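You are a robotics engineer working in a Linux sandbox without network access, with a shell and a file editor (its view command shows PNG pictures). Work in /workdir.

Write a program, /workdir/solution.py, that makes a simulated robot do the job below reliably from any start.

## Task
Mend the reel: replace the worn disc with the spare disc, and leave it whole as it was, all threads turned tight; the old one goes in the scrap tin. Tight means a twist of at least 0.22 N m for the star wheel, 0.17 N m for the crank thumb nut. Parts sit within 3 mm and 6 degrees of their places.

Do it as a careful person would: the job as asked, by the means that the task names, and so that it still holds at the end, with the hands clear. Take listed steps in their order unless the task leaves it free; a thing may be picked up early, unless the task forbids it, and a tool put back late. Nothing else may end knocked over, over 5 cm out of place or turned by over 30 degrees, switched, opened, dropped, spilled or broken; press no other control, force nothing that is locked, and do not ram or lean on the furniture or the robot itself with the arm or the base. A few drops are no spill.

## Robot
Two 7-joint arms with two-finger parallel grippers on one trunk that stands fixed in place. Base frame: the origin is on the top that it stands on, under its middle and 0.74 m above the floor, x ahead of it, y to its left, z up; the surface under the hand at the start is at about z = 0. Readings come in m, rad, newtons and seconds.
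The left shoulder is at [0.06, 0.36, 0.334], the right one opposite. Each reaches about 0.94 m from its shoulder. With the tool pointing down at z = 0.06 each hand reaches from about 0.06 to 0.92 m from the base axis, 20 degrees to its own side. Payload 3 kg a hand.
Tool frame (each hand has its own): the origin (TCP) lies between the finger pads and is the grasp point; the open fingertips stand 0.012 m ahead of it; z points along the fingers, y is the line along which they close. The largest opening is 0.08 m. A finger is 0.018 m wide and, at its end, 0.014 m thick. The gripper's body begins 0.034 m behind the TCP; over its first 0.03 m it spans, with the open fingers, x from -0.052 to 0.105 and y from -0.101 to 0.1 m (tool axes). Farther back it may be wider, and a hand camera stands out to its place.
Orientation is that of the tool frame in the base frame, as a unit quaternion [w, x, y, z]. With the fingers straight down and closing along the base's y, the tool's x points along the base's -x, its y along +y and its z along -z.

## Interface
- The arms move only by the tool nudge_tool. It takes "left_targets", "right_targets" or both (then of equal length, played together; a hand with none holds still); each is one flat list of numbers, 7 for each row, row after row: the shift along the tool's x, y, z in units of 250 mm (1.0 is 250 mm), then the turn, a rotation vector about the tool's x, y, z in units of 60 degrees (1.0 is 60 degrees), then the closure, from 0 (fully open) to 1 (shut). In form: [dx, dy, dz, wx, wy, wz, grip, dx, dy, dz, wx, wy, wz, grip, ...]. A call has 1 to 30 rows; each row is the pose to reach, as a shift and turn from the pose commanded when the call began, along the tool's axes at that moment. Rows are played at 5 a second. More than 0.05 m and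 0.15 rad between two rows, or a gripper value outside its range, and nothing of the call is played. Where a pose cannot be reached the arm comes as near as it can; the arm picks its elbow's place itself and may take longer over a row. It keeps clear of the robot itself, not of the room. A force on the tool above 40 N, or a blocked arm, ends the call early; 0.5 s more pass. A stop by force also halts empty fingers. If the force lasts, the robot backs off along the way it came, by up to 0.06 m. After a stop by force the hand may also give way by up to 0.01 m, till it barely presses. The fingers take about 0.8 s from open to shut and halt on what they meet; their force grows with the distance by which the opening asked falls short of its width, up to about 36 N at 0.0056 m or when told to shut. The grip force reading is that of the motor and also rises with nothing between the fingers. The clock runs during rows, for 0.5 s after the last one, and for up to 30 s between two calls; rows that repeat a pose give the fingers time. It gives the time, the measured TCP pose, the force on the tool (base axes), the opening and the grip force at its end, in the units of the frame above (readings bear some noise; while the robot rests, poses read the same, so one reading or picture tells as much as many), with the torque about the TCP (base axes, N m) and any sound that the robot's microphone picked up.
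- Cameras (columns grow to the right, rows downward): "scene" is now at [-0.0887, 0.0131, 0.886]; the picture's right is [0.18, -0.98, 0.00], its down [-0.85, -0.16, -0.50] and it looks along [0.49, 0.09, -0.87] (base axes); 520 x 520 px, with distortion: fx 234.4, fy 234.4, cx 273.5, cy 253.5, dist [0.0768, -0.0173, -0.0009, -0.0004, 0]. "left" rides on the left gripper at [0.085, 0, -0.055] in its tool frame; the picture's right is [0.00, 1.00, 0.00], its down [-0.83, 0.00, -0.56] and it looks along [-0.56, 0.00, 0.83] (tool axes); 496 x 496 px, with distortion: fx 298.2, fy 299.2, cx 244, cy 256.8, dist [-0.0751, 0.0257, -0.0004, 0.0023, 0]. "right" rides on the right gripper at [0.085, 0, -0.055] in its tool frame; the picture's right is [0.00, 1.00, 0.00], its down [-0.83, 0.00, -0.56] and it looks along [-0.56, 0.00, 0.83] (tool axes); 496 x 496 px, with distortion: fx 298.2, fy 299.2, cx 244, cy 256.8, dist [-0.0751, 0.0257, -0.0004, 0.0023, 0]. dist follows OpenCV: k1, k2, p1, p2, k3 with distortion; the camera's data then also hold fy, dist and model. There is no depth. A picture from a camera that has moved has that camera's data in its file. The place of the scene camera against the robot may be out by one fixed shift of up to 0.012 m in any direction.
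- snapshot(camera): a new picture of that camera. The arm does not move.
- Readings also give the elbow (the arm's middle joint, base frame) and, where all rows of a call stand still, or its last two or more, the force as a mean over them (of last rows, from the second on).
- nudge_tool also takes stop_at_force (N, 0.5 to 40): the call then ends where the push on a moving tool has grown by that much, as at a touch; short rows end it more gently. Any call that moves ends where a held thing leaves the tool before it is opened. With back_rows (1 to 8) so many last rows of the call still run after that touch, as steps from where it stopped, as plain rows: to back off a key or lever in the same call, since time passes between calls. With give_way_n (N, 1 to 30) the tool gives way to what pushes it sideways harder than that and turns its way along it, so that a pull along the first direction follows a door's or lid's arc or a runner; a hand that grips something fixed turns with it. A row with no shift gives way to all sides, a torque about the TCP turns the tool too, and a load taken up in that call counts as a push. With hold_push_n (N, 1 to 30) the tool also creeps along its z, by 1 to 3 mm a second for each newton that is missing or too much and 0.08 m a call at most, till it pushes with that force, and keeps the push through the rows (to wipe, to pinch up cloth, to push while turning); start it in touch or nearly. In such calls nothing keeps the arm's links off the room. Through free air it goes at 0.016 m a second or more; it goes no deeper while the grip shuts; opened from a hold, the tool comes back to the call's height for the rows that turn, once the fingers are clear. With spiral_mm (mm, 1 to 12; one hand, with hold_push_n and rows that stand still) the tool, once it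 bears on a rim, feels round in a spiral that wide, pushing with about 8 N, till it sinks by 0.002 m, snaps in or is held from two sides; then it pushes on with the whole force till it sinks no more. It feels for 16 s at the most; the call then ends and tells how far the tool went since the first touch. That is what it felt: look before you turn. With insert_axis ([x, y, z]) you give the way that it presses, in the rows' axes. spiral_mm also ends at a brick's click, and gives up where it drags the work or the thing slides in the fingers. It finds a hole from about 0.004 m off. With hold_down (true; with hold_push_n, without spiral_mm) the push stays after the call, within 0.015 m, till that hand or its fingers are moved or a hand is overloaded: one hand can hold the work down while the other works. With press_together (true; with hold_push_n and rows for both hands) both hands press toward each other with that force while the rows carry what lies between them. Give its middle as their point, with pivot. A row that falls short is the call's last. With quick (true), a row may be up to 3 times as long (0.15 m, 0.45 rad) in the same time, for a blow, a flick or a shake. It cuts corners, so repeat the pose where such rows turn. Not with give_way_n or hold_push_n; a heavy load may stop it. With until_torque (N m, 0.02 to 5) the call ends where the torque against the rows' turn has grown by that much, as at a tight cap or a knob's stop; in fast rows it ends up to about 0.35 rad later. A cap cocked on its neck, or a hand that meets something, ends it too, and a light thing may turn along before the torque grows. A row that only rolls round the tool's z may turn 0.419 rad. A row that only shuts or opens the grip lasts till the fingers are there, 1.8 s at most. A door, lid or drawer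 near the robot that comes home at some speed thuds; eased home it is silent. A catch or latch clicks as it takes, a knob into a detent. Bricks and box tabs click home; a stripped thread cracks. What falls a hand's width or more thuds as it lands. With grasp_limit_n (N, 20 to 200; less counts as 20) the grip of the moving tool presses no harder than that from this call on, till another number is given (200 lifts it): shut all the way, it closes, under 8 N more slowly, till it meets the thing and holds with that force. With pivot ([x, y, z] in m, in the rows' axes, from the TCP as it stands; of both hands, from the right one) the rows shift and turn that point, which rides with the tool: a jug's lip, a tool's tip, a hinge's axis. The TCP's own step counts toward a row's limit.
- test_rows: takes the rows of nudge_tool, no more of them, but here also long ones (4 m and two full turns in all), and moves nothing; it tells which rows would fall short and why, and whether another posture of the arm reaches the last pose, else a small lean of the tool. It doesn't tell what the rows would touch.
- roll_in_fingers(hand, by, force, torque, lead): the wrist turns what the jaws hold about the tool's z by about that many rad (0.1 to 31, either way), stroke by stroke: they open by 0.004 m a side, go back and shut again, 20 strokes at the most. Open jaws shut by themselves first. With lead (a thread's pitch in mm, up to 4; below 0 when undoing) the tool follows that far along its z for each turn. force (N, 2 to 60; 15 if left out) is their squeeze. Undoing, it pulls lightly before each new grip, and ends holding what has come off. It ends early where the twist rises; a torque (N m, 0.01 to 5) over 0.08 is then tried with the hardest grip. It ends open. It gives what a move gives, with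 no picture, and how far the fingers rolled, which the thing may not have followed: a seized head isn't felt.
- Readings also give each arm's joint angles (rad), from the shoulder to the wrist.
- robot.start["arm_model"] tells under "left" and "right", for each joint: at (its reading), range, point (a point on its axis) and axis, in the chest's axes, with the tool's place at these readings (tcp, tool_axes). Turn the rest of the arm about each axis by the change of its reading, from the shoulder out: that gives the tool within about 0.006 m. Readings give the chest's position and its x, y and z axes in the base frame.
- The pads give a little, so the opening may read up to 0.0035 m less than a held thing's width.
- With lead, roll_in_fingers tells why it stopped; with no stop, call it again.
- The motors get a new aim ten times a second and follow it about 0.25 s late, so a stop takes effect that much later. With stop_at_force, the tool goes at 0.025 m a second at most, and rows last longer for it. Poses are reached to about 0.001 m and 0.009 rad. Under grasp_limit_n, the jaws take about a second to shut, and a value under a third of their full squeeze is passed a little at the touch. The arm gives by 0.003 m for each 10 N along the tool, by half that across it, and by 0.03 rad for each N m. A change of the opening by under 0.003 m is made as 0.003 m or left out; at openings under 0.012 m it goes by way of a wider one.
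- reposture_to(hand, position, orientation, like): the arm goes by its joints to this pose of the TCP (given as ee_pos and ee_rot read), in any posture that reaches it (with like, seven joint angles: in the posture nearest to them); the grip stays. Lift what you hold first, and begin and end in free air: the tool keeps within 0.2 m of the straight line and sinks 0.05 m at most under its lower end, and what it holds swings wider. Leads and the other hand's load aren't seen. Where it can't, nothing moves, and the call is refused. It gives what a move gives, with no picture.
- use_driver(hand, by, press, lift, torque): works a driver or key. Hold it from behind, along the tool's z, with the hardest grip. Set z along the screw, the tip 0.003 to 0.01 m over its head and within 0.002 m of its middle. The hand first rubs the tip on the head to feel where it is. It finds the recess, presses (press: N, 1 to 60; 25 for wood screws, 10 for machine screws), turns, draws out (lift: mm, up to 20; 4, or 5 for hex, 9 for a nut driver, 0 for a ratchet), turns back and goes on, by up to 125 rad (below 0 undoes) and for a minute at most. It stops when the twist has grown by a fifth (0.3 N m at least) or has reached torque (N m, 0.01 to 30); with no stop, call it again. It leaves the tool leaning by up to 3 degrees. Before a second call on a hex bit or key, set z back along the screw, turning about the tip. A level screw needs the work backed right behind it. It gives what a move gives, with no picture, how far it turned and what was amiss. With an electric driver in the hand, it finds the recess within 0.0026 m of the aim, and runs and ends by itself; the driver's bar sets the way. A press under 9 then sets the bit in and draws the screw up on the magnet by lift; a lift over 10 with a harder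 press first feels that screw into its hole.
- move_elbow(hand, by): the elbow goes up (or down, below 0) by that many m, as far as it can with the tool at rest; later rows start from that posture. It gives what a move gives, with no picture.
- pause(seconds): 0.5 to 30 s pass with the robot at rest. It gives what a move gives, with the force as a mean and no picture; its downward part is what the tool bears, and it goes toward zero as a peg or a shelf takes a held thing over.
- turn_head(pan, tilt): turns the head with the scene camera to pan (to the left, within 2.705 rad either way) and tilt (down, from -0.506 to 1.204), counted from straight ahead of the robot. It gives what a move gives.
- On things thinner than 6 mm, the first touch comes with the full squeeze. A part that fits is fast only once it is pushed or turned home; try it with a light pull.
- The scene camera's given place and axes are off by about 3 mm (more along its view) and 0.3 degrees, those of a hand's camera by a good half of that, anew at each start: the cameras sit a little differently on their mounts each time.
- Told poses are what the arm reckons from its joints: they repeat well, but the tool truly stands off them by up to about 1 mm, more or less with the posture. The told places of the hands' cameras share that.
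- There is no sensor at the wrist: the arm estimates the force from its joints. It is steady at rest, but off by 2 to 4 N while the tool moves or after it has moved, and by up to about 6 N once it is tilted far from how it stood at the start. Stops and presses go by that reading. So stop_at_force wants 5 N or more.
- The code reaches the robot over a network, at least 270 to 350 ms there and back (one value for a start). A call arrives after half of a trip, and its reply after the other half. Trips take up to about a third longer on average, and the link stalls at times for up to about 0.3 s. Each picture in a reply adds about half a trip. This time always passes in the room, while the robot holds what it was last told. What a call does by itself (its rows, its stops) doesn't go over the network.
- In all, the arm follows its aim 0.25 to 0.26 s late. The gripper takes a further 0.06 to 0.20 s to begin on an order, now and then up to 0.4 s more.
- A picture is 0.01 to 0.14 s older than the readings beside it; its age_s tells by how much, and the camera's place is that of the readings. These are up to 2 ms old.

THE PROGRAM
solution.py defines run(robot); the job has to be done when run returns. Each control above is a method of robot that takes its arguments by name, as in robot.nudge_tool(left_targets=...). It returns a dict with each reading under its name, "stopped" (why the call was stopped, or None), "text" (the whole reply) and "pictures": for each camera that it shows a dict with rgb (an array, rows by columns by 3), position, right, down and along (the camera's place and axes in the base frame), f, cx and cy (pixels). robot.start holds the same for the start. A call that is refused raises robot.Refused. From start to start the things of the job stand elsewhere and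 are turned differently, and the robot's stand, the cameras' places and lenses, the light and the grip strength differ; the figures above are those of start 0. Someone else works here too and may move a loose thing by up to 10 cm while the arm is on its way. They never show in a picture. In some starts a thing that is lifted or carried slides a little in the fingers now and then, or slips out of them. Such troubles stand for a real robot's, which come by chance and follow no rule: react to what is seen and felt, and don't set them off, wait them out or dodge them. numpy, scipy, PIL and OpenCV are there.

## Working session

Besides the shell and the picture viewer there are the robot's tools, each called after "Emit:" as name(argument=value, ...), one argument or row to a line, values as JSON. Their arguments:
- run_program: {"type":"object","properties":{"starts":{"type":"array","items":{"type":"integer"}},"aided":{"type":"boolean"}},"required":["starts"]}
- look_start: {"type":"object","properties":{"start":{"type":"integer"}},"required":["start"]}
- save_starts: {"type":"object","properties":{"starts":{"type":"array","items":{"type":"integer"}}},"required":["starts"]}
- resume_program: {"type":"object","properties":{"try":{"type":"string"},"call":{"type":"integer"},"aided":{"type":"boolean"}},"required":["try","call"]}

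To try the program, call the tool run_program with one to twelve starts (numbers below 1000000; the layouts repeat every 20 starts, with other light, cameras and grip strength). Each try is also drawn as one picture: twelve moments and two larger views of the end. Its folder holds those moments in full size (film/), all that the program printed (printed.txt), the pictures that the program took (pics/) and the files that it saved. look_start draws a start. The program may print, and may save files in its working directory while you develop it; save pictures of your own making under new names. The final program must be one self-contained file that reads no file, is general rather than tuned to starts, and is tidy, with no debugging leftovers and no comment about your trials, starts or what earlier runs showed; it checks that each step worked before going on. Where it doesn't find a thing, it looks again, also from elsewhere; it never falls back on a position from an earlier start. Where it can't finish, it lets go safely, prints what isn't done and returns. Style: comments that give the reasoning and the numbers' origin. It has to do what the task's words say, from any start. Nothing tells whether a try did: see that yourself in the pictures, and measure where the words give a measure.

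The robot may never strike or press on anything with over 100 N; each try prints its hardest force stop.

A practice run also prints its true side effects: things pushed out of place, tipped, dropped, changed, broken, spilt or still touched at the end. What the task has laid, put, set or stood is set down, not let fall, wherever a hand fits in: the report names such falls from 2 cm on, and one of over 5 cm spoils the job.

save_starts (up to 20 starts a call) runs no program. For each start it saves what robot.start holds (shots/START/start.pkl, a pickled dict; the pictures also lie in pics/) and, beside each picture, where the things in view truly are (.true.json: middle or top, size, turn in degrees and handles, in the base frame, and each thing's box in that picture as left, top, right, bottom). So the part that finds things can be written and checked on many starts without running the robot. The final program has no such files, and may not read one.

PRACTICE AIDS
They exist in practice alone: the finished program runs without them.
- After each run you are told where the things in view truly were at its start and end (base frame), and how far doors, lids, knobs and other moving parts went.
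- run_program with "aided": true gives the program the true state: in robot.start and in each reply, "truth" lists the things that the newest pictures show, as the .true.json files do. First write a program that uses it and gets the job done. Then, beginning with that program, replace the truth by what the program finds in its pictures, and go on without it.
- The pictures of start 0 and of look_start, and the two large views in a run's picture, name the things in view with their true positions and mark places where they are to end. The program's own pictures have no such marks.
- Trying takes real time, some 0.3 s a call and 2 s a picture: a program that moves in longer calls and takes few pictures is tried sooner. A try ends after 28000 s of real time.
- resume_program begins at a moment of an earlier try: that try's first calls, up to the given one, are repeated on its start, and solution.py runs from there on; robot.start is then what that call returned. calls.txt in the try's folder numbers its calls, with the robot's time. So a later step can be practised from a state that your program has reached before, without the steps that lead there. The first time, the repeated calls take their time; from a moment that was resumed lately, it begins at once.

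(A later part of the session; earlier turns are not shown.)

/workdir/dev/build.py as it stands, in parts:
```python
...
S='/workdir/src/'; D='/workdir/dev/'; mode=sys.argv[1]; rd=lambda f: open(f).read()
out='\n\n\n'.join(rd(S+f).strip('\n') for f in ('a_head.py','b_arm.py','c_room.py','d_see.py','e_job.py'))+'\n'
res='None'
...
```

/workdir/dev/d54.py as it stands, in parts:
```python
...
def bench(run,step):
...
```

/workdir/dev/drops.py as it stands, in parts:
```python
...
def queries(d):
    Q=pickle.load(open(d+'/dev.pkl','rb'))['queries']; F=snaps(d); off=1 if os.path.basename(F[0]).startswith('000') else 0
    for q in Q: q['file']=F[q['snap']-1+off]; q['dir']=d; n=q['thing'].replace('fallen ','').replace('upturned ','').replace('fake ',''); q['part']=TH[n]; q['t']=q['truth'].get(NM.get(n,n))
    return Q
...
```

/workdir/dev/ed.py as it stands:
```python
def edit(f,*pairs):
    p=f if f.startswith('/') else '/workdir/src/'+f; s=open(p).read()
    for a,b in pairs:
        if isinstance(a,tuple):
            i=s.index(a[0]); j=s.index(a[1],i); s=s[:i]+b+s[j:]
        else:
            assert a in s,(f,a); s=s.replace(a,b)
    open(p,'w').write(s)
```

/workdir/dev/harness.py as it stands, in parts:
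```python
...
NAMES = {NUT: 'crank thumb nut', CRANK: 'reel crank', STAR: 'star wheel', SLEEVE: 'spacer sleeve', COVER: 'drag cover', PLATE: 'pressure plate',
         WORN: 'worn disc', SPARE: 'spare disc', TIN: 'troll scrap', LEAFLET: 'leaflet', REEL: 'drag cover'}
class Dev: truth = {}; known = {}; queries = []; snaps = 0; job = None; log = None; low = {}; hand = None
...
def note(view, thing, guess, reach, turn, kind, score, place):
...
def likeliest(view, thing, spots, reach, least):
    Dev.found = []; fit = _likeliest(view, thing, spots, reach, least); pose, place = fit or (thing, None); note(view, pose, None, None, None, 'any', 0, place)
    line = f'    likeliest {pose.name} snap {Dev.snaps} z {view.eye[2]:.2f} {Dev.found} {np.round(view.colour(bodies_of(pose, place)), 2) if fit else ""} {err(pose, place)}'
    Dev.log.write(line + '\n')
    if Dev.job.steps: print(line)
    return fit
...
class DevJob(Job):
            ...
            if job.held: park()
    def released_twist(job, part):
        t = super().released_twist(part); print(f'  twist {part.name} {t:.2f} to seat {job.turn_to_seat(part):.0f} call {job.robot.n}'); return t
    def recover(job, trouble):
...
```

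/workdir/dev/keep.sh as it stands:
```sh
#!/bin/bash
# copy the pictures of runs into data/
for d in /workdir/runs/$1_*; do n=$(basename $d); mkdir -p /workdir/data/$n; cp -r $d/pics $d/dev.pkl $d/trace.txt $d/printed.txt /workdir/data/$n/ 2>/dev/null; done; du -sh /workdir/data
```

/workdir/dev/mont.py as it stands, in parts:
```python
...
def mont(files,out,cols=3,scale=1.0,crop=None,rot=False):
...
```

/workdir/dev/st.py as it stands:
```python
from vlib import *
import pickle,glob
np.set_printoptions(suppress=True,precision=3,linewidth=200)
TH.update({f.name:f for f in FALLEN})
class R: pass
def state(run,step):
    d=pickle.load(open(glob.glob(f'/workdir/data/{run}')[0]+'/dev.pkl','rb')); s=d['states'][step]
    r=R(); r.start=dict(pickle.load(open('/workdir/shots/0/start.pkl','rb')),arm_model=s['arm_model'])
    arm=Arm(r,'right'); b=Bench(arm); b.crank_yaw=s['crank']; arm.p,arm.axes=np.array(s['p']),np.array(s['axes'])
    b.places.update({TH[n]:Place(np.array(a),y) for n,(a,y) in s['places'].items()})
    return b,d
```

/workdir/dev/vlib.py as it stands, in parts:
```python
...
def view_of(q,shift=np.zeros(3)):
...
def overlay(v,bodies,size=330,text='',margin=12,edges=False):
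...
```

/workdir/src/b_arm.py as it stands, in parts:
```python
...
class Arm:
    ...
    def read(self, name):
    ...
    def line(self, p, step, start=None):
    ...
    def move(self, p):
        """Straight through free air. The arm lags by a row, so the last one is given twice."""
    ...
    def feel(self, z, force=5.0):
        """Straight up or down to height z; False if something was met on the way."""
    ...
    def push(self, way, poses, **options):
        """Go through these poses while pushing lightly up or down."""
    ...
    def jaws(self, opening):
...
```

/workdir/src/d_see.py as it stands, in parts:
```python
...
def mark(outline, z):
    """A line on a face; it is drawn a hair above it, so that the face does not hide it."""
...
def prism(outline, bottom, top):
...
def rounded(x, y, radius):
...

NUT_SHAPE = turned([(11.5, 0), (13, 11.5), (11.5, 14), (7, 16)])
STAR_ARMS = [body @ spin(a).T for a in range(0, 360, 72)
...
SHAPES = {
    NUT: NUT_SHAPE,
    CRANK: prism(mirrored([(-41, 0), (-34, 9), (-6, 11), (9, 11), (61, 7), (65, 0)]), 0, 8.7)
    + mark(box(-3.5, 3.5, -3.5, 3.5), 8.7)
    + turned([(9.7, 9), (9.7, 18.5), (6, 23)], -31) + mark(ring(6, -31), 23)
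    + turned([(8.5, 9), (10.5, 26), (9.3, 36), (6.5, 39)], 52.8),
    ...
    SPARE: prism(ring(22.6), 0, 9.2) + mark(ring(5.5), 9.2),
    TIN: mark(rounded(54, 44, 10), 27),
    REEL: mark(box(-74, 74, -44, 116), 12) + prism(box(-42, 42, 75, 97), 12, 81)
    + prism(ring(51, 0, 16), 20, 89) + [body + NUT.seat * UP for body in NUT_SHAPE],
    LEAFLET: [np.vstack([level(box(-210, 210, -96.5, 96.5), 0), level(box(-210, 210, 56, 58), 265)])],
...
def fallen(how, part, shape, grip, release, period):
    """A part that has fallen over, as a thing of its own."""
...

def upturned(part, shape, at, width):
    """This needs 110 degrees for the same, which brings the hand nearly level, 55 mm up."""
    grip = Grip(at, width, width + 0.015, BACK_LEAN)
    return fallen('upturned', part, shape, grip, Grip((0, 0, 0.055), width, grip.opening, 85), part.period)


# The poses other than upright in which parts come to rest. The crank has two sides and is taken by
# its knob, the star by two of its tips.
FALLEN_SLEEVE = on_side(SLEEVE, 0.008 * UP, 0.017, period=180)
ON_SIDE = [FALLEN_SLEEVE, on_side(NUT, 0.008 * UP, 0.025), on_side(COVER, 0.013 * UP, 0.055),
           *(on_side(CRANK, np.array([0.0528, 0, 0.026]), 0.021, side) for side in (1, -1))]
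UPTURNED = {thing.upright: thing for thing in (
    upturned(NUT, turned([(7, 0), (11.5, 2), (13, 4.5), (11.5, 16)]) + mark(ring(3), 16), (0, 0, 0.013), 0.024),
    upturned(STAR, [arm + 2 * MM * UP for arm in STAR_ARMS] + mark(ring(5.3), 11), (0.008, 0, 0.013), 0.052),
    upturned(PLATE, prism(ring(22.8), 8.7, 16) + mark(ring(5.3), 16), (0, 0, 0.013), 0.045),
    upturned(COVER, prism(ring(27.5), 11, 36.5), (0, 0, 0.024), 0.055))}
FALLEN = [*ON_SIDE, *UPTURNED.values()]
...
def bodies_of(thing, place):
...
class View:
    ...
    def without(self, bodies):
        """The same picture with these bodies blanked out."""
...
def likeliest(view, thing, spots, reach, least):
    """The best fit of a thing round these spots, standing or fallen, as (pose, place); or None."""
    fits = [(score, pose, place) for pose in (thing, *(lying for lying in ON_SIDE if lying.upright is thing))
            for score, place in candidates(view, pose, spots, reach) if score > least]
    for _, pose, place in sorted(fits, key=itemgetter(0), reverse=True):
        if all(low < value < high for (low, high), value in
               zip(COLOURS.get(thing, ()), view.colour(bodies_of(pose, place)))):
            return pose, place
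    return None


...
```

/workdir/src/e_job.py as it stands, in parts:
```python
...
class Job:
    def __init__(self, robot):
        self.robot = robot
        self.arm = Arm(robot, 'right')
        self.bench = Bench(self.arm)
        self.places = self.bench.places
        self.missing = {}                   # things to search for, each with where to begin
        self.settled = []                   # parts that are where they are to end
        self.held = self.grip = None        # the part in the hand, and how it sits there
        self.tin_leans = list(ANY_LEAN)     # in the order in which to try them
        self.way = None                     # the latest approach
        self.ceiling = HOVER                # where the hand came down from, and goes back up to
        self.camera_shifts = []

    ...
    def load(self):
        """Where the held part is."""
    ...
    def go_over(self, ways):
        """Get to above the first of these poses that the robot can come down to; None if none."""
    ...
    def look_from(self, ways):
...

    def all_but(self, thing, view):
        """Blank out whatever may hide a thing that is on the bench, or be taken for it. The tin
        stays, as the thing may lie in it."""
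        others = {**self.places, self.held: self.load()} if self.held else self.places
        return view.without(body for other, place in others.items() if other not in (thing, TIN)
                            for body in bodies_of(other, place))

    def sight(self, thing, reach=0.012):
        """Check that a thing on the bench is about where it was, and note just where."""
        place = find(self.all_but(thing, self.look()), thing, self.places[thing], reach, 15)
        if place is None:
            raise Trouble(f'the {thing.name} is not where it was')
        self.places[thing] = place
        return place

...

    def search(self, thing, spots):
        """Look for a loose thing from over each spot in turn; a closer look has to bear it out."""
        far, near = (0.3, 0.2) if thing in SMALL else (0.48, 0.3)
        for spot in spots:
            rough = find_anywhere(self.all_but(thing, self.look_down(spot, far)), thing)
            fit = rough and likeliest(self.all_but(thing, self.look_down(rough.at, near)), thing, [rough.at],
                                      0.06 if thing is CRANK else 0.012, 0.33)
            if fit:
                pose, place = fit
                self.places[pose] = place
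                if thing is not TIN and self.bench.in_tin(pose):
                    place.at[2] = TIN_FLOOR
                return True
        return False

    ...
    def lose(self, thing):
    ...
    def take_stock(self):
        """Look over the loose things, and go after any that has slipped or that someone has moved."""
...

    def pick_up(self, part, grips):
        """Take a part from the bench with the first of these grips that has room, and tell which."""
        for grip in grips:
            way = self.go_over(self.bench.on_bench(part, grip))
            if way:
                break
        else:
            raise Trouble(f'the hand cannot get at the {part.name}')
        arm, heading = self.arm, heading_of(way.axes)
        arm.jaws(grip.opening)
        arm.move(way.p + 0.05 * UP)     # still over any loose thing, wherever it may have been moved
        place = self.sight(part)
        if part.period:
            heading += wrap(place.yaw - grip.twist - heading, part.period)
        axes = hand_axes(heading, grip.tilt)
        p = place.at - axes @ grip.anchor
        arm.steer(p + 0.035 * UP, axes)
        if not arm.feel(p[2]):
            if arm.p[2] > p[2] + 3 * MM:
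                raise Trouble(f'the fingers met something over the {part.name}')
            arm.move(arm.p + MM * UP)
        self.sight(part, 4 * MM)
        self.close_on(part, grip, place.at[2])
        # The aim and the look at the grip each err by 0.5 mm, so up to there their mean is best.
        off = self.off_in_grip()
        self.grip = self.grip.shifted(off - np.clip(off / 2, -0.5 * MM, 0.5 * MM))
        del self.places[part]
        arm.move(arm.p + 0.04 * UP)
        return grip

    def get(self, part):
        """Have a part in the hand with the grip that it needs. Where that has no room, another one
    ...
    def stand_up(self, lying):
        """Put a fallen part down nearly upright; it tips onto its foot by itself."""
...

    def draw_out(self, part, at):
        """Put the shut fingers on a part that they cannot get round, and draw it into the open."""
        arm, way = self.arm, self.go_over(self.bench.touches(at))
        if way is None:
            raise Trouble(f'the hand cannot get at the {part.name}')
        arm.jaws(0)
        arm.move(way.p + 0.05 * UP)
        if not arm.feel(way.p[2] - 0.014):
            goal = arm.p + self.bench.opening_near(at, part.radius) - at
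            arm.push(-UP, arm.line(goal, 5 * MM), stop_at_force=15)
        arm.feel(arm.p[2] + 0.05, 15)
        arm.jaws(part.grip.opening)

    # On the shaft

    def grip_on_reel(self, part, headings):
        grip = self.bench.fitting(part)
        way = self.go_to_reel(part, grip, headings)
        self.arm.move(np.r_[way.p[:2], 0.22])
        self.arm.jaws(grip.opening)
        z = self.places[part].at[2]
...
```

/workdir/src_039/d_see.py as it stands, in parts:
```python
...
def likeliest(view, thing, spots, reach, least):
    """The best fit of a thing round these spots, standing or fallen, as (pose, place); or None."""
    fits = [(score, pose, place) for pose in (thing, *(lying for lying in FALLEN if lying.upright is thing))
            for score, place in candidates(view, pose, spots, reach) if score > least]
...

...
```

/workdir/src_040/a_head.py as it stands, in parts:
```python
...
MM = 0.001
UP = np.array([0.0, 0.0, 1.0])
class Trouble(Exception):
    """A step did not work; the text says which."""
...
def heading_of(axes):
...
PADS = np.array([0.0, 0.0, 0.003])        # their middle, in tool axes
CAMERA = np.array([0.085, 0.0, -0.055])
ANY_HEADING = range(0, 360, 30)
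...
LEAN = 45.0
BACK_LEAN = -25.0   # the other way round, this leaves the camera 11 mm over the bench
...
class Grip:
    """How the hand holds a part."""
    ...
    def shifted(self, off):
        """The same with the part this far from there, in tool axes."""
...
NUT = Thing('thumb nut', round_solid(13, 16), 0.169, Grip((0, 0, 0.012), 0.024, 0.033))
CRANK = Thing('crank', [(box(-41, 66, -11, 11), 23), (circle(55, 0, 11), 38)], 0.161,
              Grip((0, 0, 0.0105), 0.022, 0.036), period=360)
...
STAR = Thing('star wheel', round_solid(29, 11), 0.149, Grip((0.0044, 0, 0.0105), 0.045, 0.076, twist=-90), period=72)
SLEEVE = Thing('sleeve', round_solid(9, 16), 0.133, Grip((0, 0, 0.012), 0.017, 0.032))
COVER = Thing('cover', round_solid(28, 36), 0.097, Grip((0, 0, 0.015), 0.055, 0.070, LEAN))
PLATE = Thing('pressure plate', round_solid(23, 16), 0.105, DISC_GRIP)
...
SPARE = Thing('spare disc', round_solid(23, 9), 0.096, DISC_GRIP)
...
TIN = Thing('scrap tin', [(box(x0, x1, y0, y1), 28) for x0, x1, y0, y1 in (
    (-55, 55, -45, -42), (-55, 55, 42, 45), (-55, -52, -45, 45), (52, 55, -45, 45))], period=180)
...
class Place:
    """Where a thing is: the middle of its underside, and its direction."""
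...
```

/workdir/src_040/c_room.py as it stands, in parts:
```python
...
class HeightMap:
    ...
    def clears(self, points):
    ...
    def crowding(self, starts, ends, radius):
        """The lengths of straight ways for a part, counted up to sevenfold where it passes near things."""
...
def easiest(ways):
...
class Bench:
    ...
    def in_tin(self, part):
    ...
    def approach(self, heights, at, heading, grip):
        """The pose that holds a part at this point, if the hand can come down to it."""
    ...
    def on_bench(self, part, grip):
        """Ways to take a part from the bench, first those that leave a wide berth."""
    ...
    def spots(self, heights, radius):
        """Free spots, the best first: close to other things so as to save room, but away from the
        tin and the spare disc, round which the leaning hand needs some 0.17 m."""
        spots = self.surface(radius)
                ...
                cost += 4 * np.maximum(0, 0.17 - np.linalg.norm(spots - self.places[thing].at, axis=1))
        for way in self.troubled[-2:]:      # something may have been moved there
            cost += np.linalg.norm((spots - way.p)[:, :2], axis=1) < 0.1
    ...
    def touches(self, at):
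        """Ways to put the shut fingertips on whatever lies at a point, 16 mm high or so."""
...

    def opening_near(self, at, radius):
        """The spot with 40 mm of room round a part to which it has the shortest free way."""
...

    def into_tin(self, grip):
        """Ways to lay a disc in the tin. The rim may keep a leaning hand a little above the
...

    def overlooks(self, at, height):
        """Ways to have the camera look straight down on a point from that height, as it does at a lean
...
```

View /workdir/pics/m.png

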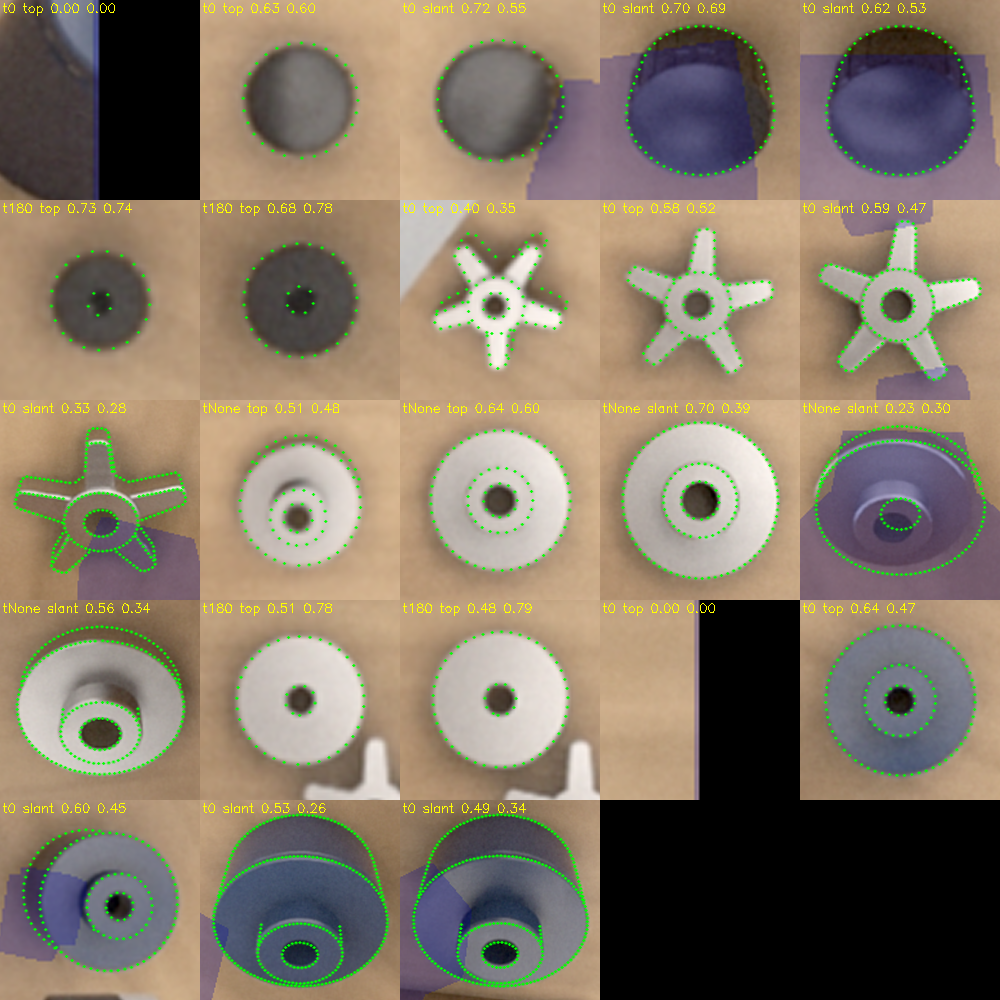

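```bash
cd /workdir/dev && python - <<'E'
from ed import edit
edit('d_see.py',
 (("def upturned(part","# The poses other"),'''def upturned(part, shape, at, width):
    """This needs 110 degrees for the same, which brings the hand nearly level, 55 mm up. The small
    nut would fall too far from there, so it is first laid on its side."""
    grip = Grip(at, width, width + 0.015, BACK_LEAN)
    release = replace(grip, at=(0, 0, 0.015), tilt=LEAN) if part is NUT else replace(grip, at=(0, 0, 0.055), tilt=85)
    return fallen('upturned', part, shape, grip, release, part.period)


'''),
 ("for lying in ON_SIDE if lying.upright","for lying in FALLEN if lying.upright"),
 ("    TIN: mark(rounded(54, 44, 10), 27),\n","    TIN: mark(rounded(54, 44, 10), 27),\n    TIN_WALLS: [body for outline, top in TIN.solids for body in prism(outline, 0, top)],\n"),
 ("NUT_SHAPE = turned","TIN_WALLS = replace(TIN, name='walls of the tin')\nNUT_SHAPE = turned"))
edit('c_room.py',
 ("""        for way in self.troubled[-2:]:""","""        cost += 4 * np.maximum(0, 0.27 - np.linalg.norm((spots - self.arm.joints[0])[:, :2], axis=1))
        for way in self.troubled[-2:]:"""),
 ("""        tin and the spare disc, round which the leaning hand needs some 0.17 m.""","""        arm's foot, and from the tin and the spare disc, round which the leaning hand needs some 0.17 m."""),
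 (("    def opening_near","    def into_tin"),'''    def way_out(self, part):
        """The shortest free way for a part to where it has 40 mm of room all round, or to the tin's middle."""
        at, bare = self.places[part].at, self.heights(0, but=part)
        spots = np.array([self.places[TIN].at] if self.in_tin(part) else self.spots(bare, part.radius + 0.02))
        return (spots[bare.crowding(at, spots, 0).argmin()] - at) * [1, 1, 0]

'''),
 ("""    def overlooks(self""",'''    def slants(self, at):
        """Ways to have a point in the middle of the picture, 0.19 m off, with the fingers upright."""
        heights, bare = self.heights(0.016), self.heights(0)
        camera = Grip((0, 0, 0), 0.08, 0.08).shifted(CAMERA - PADS + 0.19 * np.array([-0.56, 0, 0.83]))
        ways = easiest(self.approach(heights, at, heading, camera) for heading in ANY_HEADING)
        return sorted(ways, key=lambda way: not bare.clears(np.linspace(at, way.p + way.axes @ CAMERA, 12)[1:]))

    def overlooks(self'''))
edit('e_job.py',
 ("""        self.way = None  ""","""        self.misses = Counter()             # failed tries in a row at picking each part up
        self.way = None  """),
 (("    def all_but(self","    def sight(self"),'''    def all_but(self, thing, view):
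        """Blank out whatever may hide a thing that is on the bench or in the tin, or be taken for it."""
        others = {**self.places, self.held: self.load()} if self.held else self.places
        return view.without(body for other, place in others.items() if other is not thing
                            for body in bodies_of(TIN_WALLS if other is TIN else other, place))

'''),
 ("""    def search(self, thing""",'''    def way_up(self, part, place):
        """From above, a part on its head looks much the same; at a slant it does not."""
        view = self.all_but(part, self.look_from(self.bench.slants(place.at) + self.bench.overlooks(place.at, 0.2)))
        return max((part, UPTURNED[part]), key=lambda pose: match(view, pose, place, 5 * MM, 5)[0])

    def search(self, thing'''),
 ("""                pose, place = fit
""","""                pose, place = fit
                if thing in UPTURNED and pose not in ON_SIDE:
                    pose = self.way_up(thing, place)
"""),
 (("    def pick_up(self","        arm, heading = self.arm, heading_of(way.axes)"),'''    def pick_up(self, part, grips):
        """Take a part from the bench with the first of these grips that has room, and tell which.
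        If none has, or two tries have failed, the part is hemmed in or leans on something."""
        self.misses[part] += 1
        for grip in grips if self.misses[part] % 3 else ():
            way = self.go_over(self.bench.on_bench(part, grip))
            if way:
                break
        else:
            self.draw_out(part)
            raise Trouble(f'the {part.name} had to be drawn into the open')
'''),
 ("""        del self.places[part]
        arm.move(arm.p + 0.04""","""        del self.places[part], self.misses[part]
        arm.move(arm.p + 0.04"""),
 (("    def draw_out(self","    # On the shaft"),'''    def draw_out(self, part):
        """Put the shut fingers on a part that they cannot get round, and draw it into the open."""
        arm, way = self.arm, self.go_over(self.bench.touches(self.places[part].at))
        if way is None:
            raise Trouble(f'the hand cannot get at the {part.name}')
        arm.jaws(0)
        arm.move(way.p + 0.05 * UP)
        if not arm.feel(way.p[2] - 0.016):
            arm.push(-UP, arm.line(arm.p + self.bench.way_out(part), 5 * MM), stop_at_force=15)
        self.lose(part)
        arm.feel(arm.p[2] + 0.05, 15)
        arm.jaws(0.08)

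'''))
edit('/workdir/dev/harness.py',("    def released_twist(job","""    def way_up(job, part, place):
        global match
        m, scores = match, []
        def match(*a): r = m(*a); scores.append(round(r[0], 2)); return r
        try: pose = super().way_up(part, place)
        finally: match = m
        note(None, part, place, 0, 0, 'slant', 0, None); print('    way up', pose.name, scores, 'snap', Dev.snaps, 'tilt', (Dev.truth.get(NAMES[part]) or {}).get('tilt')); return pose
    def released_twist(job"""))
E
cat > x1.py <<'E'

def experiment(job):
    def attempt(f):
        try: f()
        except (Trouble, job.robot.Refused) as t: print('TROUBLE', t, job.robot.n); Job.recover(job, t)
    for part, tilt in ((SLEEVE, 0), (SLEEVE, 45), (NUT, 30), (CRANK, 0), (STAR, 45), (PLATE, 15), (COVER, 30), (SPARE, 45)):
        at = job.places[part].at.copy(); bare = job.bench.heights(0, but=part); hm = job.bench.heights(0.01, but=part)
        spots = np.array([s for s in job.bench.spots(bare, part.radius + 0.02) if np.linalg.norm(s - at) > 0.05]); d = spots[bare.crowding(at, spots, 0).argmin()] - at
        job.bench.way_out = lambda part: d
        job.bench.touches = lambda at: easiest(job.bench.approach(hm, at + d, h, Grip((0, 0, 0.02), 0, 0, tilt)) and job.bench.approach(hm, at, h, Grip((0, 0, 0.028), 0, 0, tilt)) for h in range(0, 360, 10))
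        attempt(lambda: (job.draw_out(part), job.take_stock()))
        now = [(t.name, (p.at - at).round(3)) for t, p in job.places.items() if (t.upright or t) is part]; print('DRAG', tilt, d.round(3), now, 'call', job.robot.n)
        for lying in FALLEN:
            if lying in job.places: attempt(lambda: job.stand_up(lying))
    del job.bench.way_out, job.bench.touches
    for part in (NUT, STAR, PLATE, COVER):
        up = UPTURNED[part]
        fake = fallen('fake', part, SHAPES[part], replace(up.grip, at=(0, 0, 0.015)) if part is COVER else up.grip, replace(up.grip, at=(0, 0, 0.055), tilt=85), part.period)
        job.places[fake] = job.places.pop(part); attempt(lambda: job.stand_up(fake))
        for k in range(4):
            for lying in FALLEN:
                if lying in job.places: print('STAND', lying.name, job.places[lying].at.round(3), job.robot.n); attempt(lambda: job.stand_up(lying))
E
EXP=x1.py python build.py dev 040_start113 9; python lint.py
```

```text
/workdir/data/040_start113 call 310
attr? __dict__ 1800
```

Emit:
resume_program(
  try="040_start113",
  call=310,
  aided=true,
)

```text
start 113: the program ran to its end; ended at 2164 s after 683 calls; force stops 0; side effects: none; picture: runs/045_start113/film.png
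truly, at the start (base frame, m): spare disc middle [0.32, -0.103, 0.005], turned -94.0 degrees; drag cover middle [0.352, 0.1, 0.115], turned -90.0 degrees; reel crank middle [0.352, 0.087, 0.18], turned -90.0 degrees; star wheel middle [0.352, 0.098, 0.154], turned -90.0 degrees; crank thumb nut middle [0.352, 0.1, 0.177], turned -90.0 degrees; troll scrap top [0.443, -0.056, 0.004], turned 98.0 degrees; leaflet middle [0.657, 0.139, 0.133], turned -89.0 degrees
truly, at the end (base frame, m): spare disc middle [0.312, -0.111, 0.005], turned -94.0 degrees; pressure plate middle [0.607, -0.292, 0.008], turned 27.0 degrees; drag cover middle [0.179, -0.303, 0.027], turned 59.0 degrees; spacer sleeve middle [0.5, -0.36, 0.008], turned -111.0 degrees; reel crank middle [0.632, -0.199, 0.019], turned 0.0 degrees; star wheel middle [0.525, -0.249, 0.006], turned 14.0 degrees; crank thumb nut middle [0.419, -0.241, 0.008], turned -100.0 degrees; worn disc middle [0.432, -0.057, 0.009], turned 157.0 degrees; troll scrap top [0.443, -0.056, 0.004], turned 98.0 degrees
0.5] 0.0 err [-1.  -0.7  0. ] -0.0 tilt 180
    likeliest upturned pressure plate snap 105 z 0.48 [[0.55, 0.18], [0.72, 0.22]] [ 0.17 -0.44] err [ 0.9 -0.9  0. ] -0.0 tilt 0
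    likeliest pressure plate snap 106 z 0.30 [[0.66], [0.6]] [ 0.23 -0.45] err [-0.1 -0.6  0. ] -0.0 tilt 0
    way up pressure plate [0.58, 0.38] snap 107 tilt 0
    find star wheel snap 115 score 0.30 moved [0.  1.2] -1.4 err [-1.  0.  0.] -1.4 tilt 180
    likeliest upturned cover snap 117 z 0.48 [[0.45, 0.45], [0.35, 0.27], [0.51, 0.51]] [-0.98 -0.7 ] err [-2.2 -2.4  0. ] -0.0 tilt 180
    likeliest upturned cover snap 118 z 0.30 [[0.38], [0.2], [0.66]] [-0.83 -0.67] err [-1.5 -0.4  0. ] -0.0 tilt 180
    way up upturned cover [0.35, 0.74] snap 119 tilt 180
STAND upturned cover [ 0.336 -0.298  0.   ] 579
    find star wheel snap 123 score 0.30 moved [0.  0.8] -1.4 err [-0.6 -0.4  0. ] -1.4 tilt 180
    likeliest upturned cover snap 125 z 0.48 [[0.51, 0.51], [0.32, 0.28], [0.53, 0.53]] [-0.38 -0.52] err [-2.4 -0.8  0. ] -0.0 tilt 180
    likeliest upturned cover snap 126 z 0.30 [[0.33], [0.15], [0.38]] [-0.33 -0.53] err [0.1 0.2 0. ] -0.0 tilt 180
    way up upturned cover [0.33, 0.62] snap 127 tilt 180
STAND upturned cover [0.512 0.285 0.   ] 618
    find sleeve snap 132 score 0.23 moved [-1.1  0. ] 0.0 err [-2.1 -0.5  0. ] -0.0 tilt 0
    likeliest fallen cover snap 133 z 0.48 [[0.24, 0.24], [0.49, 0.33], [0.36, 0.26]] [-0.46 -0.71] err [-5.  1. 10.] -89.0 tilt 90
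    likeliest fallen cover snap 134 z 0.33 [[0.21], [0.51], [0.26]] [-0.37 -0.74] err [-5.   1.5 10. ] -89.2 tilt 90
    likeliest sleeve snap 135 z 0.30 [[0.46, 0.06], [0.19, 0.05]] [-0.14  0.23] err [-1.1 -0.2  0. ] -0.0 tilt 0
    likeliest sleeve snap 136 z 0.20 [[0.74], [0.18]] [-0.06  0.28] err [-0.9  0.1  0. ] -0.0 tilt 0
STAND fallen cover [ 0.174 -0.301  0.   ] 662
TROUBLE the hand cannot get at the fallen cover 662
STAND fallen cover [ 0.174 -0.301  0.   ] 673
TROUBLE the hand cannot get at the fallen cover 673
The reel is mended, and the worn disc is in the tin.
END ['exp'] calls 683 t 2162.4 cpu 328 elbow y -0.4681 shaft [351.74 100.14] low {'scrap tin': 0.49, 'spare disc': 0.61, 'crank': 0.31, 'pressure plate': 0.41, 'thumb nut': 0.63, 'cover': 0.6, 'star wheel': 0.3, 'sleeve': 0.32, 'fake thumb nut': 0.46, 'upturned thumb nut': 0.47, 'fallen thumb nut': 0.41, 'fake star wheel': 0.4, 'fake pressure plate': 0.4, 'upturned pressure plate': 0.5, 'fake cover': 0.29, 'upturned cover': 0.23, 'fallen cover': 0.45}
```

```bash
cd /workdir && dev/keep.sh 045; grep -v "likeliest" data/045_start113/printed.txt | cut -c1-200; grep "draw_out/\(feel\|push\)" data/045_start113/trace.txt | cut -c1-200
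```

```text
1.1G	/workdir/data
    find star wheel snap 1 score 0.29 moved [-1.3  1. ] 3.3 err [-1.7  0.6  0. ] 1.8 tilt 0
DRAG 0 [-0.059 -0.001  0.   ] [('sleeve', array([-0.056, -0.001,  0.   ]))] call 29
    find star wheel snap 6 score 0.28 moved [0.4 1.2] 1.4 err [-1.7  0.5  0. ] 1.2 tilt 0
DRAG 45 [0.057 0.001 0.   ] [('sleeve', array([0.057, 0.001, 0.   ]))] call 57
TROUBLE the hand cannot get at the thumb nut 57
    find star wheel snap 11 score 0.27 moved [0.8 1.2] 0.0 err [-1.3  0.1  0. ] 1.0 tilt 0
DRAG 30 [-0.038  0.04   0.   ] [('thumb nut', array([ 0., -0.,  0.]))] call 68
    find star wheel snap 14 score 0.28 moved [0.5 1. ] 0.0 err [-1.6  0.2  0. ] 1.0 tilt 0
DRAG 0 [0.08 0.   0.  ] [('crank', array([0.078, 0.001, 0.   ]))] call 93
    find sleeve snap 21 score 0.23 moved [-0.7 -1.3] 0.0 err [-2.2 -1.1  0. ] -0.0 tilt 0
    way up star wheel [0.52, 0.38] snap 24 tilt 0
DRAG 45 [0.002 0.061 0.   ] [('star wheel', array([0.003, 0.059, 0.   ]))] call 134
    find sleeve snap 29 score 0.23 moved [-0.9 -0.4] 0.0 err [-1.9 -0.6  0. ] -0.0 tilt 0
    way up pressure plate [0.69, 0.4] snap 32 tilt 0
DRAG 15 [-0.038 -0.039  0.   ] [('pressure plate', array([-0.037, -0.039,  0.   ]))] call 175
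    way up cover [0.62, 0.35] snap 40 tilt 0
DRAG 30 [-0.039 -0.04   0.   ] [('cover', array([-0.038, -0.038,  0.   ]))] call 206
DRAG 45 [-0.038 -0.036  0.   ] [('spare disc', array([-0.007, -0.008,  0.   ]))] call 232
  SLIP 267 [ 0.634 -0.267  0.067] nudge_tool
TROUBLE a part slipped out of the fingers 267
    find crank snap 53 score 0.02 moved [12.4 17. ] 3.1 err [10.4 16.7  0. ] 4.0 tilt 0
    way up upturned thumb nut [0.54, 0.62] snap 59 tilt 180
STAND upturned thumb nut [ 0.617 -0.267  0.   ] 296
    find crank snap 63 score 0.01 moved [ -0.3 -12.8] 14.8 err [ -0.4 -14.1   0. ] 15.2 tilt 0
STAND fallen thumb nut [ 0.418 -0.236  0.   ] 337
    find crank snap 72 score 0.02 moved [11.5  2.8] 15.2 err [11.1  1.5  0. ] 15.6 tilt 0
    way up thumb nut [0.74, 0.55] snap 78 tilt 0
    way up star wheel [0.38, 0.35] snap 87 tilt 180
    find sleeve snap 92 score 0.23 moved [ 0.4 -0.6] 0.0 true False
    way up upturned pressure plate [0.28, 0.69] snap 96 tilt None
STAND upturned pressure plate [ 0.714 -0.272  0.   ] 478
    find star wheel snap 102 score 0.30 moved [ 0.  -0.5] 0.0 err [-1.  -0.7  0. ] -0.0 tilt 180
    way up pressure plate [0.58, 0.38] snap 107 tilt 0
    find star wheel snap 115 score 0.30 moved [0.  1.2] -1.4 err [-1.  0.  0.] -1.4 tilt 180
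    way up upturned cover [0.35, 0.74] snap 119 tilt 180
STAND upturned cover [ 0.336 -0.298  0.   ] 579
    find star wheel snap 123 score 0.30 moved [0.  0.8] -1.4 err [-0.6 -0.4  0. ] -1.4 tilt 180
    way up upturned cover [0.33, 0.62] snap 127 tilt 180
STAND upturned cover [0.512 0.285 0.   ] 618
    find sleeve snap 132 score 0.23 moved [-1.1  0. ] 0.0 err [-2.1 -0.5  0. ] -0.0 tilt 0
STAND fallen cover [ 0.174 -0.301  0.   ] 662
TROUBLE the hand cannot get at the fallen cover 662
STAND fallen cover [ 0.174 -0.301  0.   ] 673
TROUBLE the hand cannot get at the fallen cover 673
The reel is mended, and the worn disc is in the tin.
END ['exp'] calls 683 t 2162.4 cpu 328 elbow y -0.4681 shaft [351.74 100.14] low {'scrap tin': 0.49, 'spare disc': 0.61, 'crank': 0.31, 'pressure plate': 0.41, 'thumb nut': 0.63, 'cover': 0.6, 'star w
7 t774 attempt/<lambda>/draw_out/feel p 499.0 -359.4 28.5 h 0.0 F 0.0 1.0 -0.9 Tz 0.1 w 0.0 ff 30.4 l changed by as much as was asked; the commanded pose now lies on the row's line, as far along as th
8 t777 experiment/attempt/<lambda>/draw_out/push p 442.1 -359.5 28.8 h -0.0 F 1.2 0.4 7.1 Tz 0.0 w 0.0 ff 30.6  
9 t781 attempt/<lambda>/draw_out/feel p 439.8 -360.0 75.0 h 0.1 F 1.1 1.5 -1.0 Tz 0.03 w 0.0 ff 31.2  
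35 t830 attempt/<lambda>/draw_out/feel p 444.8 -360.8 30.8 h 180.0 F -1.1 2.2 1.2 Tz 0.24 w 0.0 ff 30.5 l changed by as much as was asked; the commanded pose now lies on the row's line, as far along a
36 t834 experiment/attempt/<lambda>/draw_out/push p 502.5 -360.3 30.6 h 180.0 F -2.8 0.4 8.2 Tz 0.04 w 0.0 ff 30.5  
37 t837 attempt/<lambda>/draw_out/feel p 502.0 -360.3 78.3 h 180.0 F -0.9 2.1 -0.5 Tz 0.16 w 0.0 ff 30.2  
73 t905 attempt/<lambda>/draw_out/feel p 540.6 -200.5 20.3 h -0.2 F -1.0 -0.5 -1.7 Tz 0.08 w 0.0 ff 30.8 l changed by as much as was asked; the commanded pose now lies on the row's line, as far along 
74 t909 experiment/attempt/<lambda>/draw_out/push p 619.7 -199.2 20.3 h -0.1 F -1.7 0.2 5.5 Tz 0.02 w 0.0 ff 30.9  
75 t912 attempt/<lambda>/draw_out/feel p 619.5 -200.1 66.6 h -0.2 F 0.4 -0.3 -1.8 Tz 0.02 w 0.0 ff 31.1  
99 t1009 attempt/<lambda>/draw_out/feel p 500.3 -282.0 26.0 h 150.1 F -3.3 0.5 0.8 Tz 0.05 w 0.0 ff 30.9 l changed by as much as was asked; the commanded pose now lies on the row's line, as far along 
100 t1013 experiment/attempt/<lambda>/draw_out/push p 502.3 -222.4 25.9 h 150.2 F -3.0 -0.3 5.9 Tz 0.08 w 0.0 ff 31.2  
101 t1016 attempt/<lambda>/draw_out/feel p 501.4 -220.9 73.6 h 150.1 F -1.5 -0.4 -1.4 Tz -0.04 w 0.0 ff 30.7  
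140 t1097 attempt/<lambda>/draw_out/feel p 399.2 -281.7 30.2 h 189.9 F 0.0 0.0 0.0 Tz 0.05 w 0.0 ff 31.4 l changed by as much as was asked; the commanded pose now lies on the row's line, as far along 
141 t1100 experiment/attempt/<lambda>/draw_out/push p 362.1 -319.5 30.1 h 189.9 F 1.8 2.2 3.6 Tz 0.08 w 0.0 ff 30.8  
142 t1104 attempt/<lambda>/draw_out/feel p 361.3 -320.5 77.5 h 189.9 F -0.1 1.1 -1.1 Tz 0.02 w 0.0 ff 31.1  
181 t1169 attempt/<lambda>/draw_out/feel p 237.8 118.6 51.0 h 30.0 F 0.7 -1.3 -0.4 Tz 0.3 w 0.0 ff 31.0 l changed by as much as was asked; the commanded pose now lies on the row's line, as far along a
182 t1173 experiment/attempt/<lambda>/draw_out/push p 199.4 80.4 51.2 h 29.9 F -0.6 2.1 4.3 Tz 0.08 w 0.0 ff 31.0  
183 t1176 attempt/<lambda>/draw_out/feel p 198.7 79.3 98.2 h 30.0 F 1.1 -0.1 -1.3 Tz 0.07 w 0.0 ff 31.1  
212 t1236 attempt/<lambda>/draw_out/feel p 318.8 -101.7 23.8 h 249.8 F -1.1 1.8 -1.5 Tz 0.16 w 0.0 ff 28.7 l changed by as much as was asked; the commanded pose now lies on the row's line, as far alon
213 t1237 experiment/attempt/<lambda>/draw_out/push p 307.1 -112.0 24.0 h 249.8 F -1.1 0.9 0.5 Tz 0.06 w 0.0 ff 28.7 l changed by as much as was asked; the commanded pose now lies on the row's line, a
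214 t1241 attempt/<lambda>/draw_out/feel p 306.9 -112.8 74.1 h 249.8 F 0.7 -0.7 -2.0 Tz -0.14 w 0.0 ff 28.7  
```

```bash
cd /workdir/dev && grep -n "stand_up/let_go\|set_down/let_go" ../data/045_start113/trace.txt | cut -c1-120; cat > d63.py <<'E'
from drops import *
ims=[]
Q=queries('/workdir/data/045_start113')
for q in Q:
    if q['part'] is STAR and q['snap'] in (23,24,86,87) or q['part'] is COVER and q['snap'] in (118,119,126,127) or q['part'] is NUT and q['snap'] in (59,78):
        v=view_of(q,q['shift']); part=q['part']; g=Place((q['guess'] or q['found'])[0])
        r=[match(v,t,g,0.008,180) for t in (part,UPTURNED[part])]; k=int(q['t']['tilt']>90)
        ims.append(overlay(v,bodies_of((part,UPTURNED[part])[k],r[k][1]),300,f"t{(q['t'] or {}).get('tilt')} {q['kind']} {r[0][0]:.2f} {r[1][0]:.2f}",10))
mont(ims,'/workdir/pics/m.png',5)
E
python d63.py
```

```text
333:251 t1311 get/set_down/let_go/jaws p 580.4 -260.0 15.9 h -60.0 F 0.4 -0.2 -0.6 Tz 0.05 w 39.1 ff 0.1  
413:314 t1428 <lambda>/stand_up/let_go/jaws p 420.1 -238.1 16.7 h -79.9 F 0.1 -0.6 -2.0 Tz 0.0 w 38.8 ff 0.1  
468:356 t1506 <lambda>/stand_up/let_go/jaws p 421.3 -240.3 14.9 h -20.0 F -1.1 0.3 0.1 Tz 0.15 w 39.8 ff 0.0  
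528:403 t1598 <lambda>/stand_up/let_go/jaws p 521.6 -242.4 53.0 h 120.0 F -5.2 1.4 -0.8 Tz -0.27 w 67.7 ff 0.0  
582:445 t1695 <lambda>/stand_up/let_go/jaws p 719.1 -262.4 53.6 h 60.1 F -2.0 -1.4 -1.9 Tz 0.29 w 59.5 ff 0.1  
648:497 t1789 <lambda>/stand_up/let_go/jaws p 638.5 -282.1 53.2 h 60.3 F -1.6 -0.7 -1.7 Tz 0.13 w 59.8 ff 0.1  
702:538 t1872 get/set_down/let_go/jaws p 340.3 240.3 17.9 h 240.0 F -0.1 0.9 -0.1 Tz -0.12 w 69.7 ff 0.0  
727:559 t1917 <lambda>/stand_up/let_go/jaws p 322.8 -281.3 53.2 h 160.1 F -3.5 1.7 -0.7 Tz 0.07 w 70.0 ff 0.1  
779:598 t2004 <lambda>/stand_up/let_go/jaws p 457.1 280.3 53.2 h 0.2 F -1.6 -1.7 -2.0 Tz 0.33 w 69.7 ff 0.1  
831:637 t2083 <lambda>/stand_up/let_go/jaws p 323.4 -281.6 53.4 h 160.0 F -3.5 1.7 -2.5 Tz 0.22 w 69.7 ff 0.0  
```

View /workdir/pics/m.png

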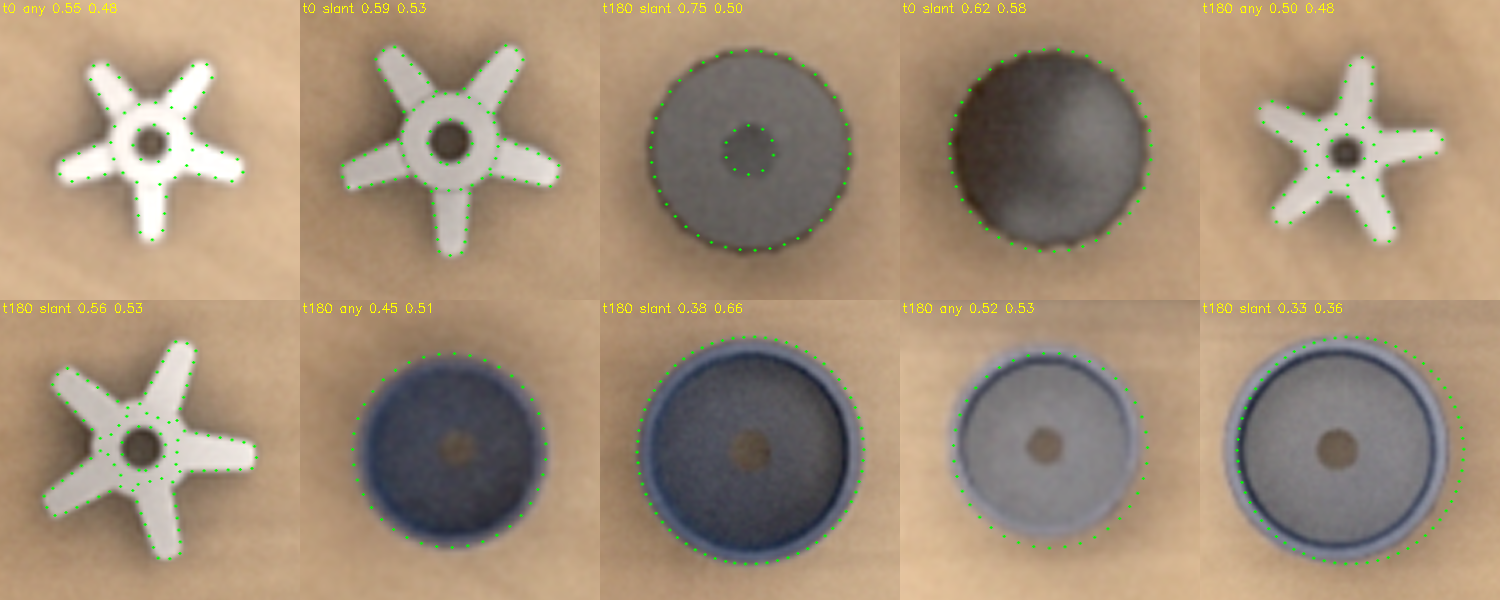

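```bash
cd /workdir/dev && ls ../data/045_start113/pics | head -5; ls ../data/040_start113/pics | head -8; sed -i "s/off=1 if os.path.basename(F\[0\]).startswith('000') else 0/off=int(os.path.exists(d+'\/pics\/000_left.png') or len(glob.glob(d+'\/pics\/*_scene.png'))>0)/" drops.py; python d63.py
```

```text
1002_right.json
1002_right.png
1005_right.json
1005_right.png
1007_right.json
000_left.json
000_left.png
000_right.json
000_right.png
000_scene.json
000_scene.png
002_right.json
002_right.png
```

View /workdir/pics/m.png

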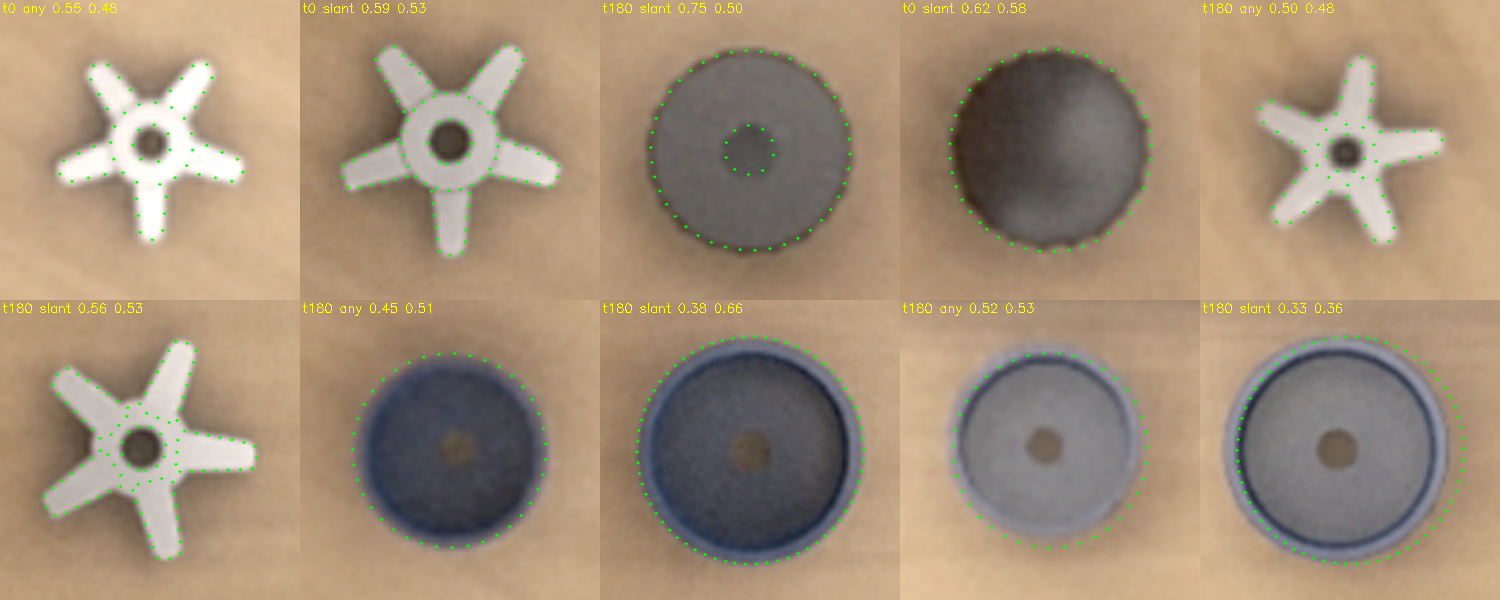

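```bash
cd /workdir/dev && ls ../data/045_start113/pics | sort -n | head -5; ls ../data/045_start113/pics/*.png | wc -l; grep -c snapshot ../data/045_start113/trace.txt; python - <<'E'
from ed import edit
edit('/workdir/dev/drops.py',(("off=int(","\n    for q in Q"),"off=len(F)-open(d+'/trace.txt').read().count(' snapshot ')"))
E
python d63.py
```

```text
360_right.json
360_right.png
374_right.json
374_right.png
378_right.json
143
142
```

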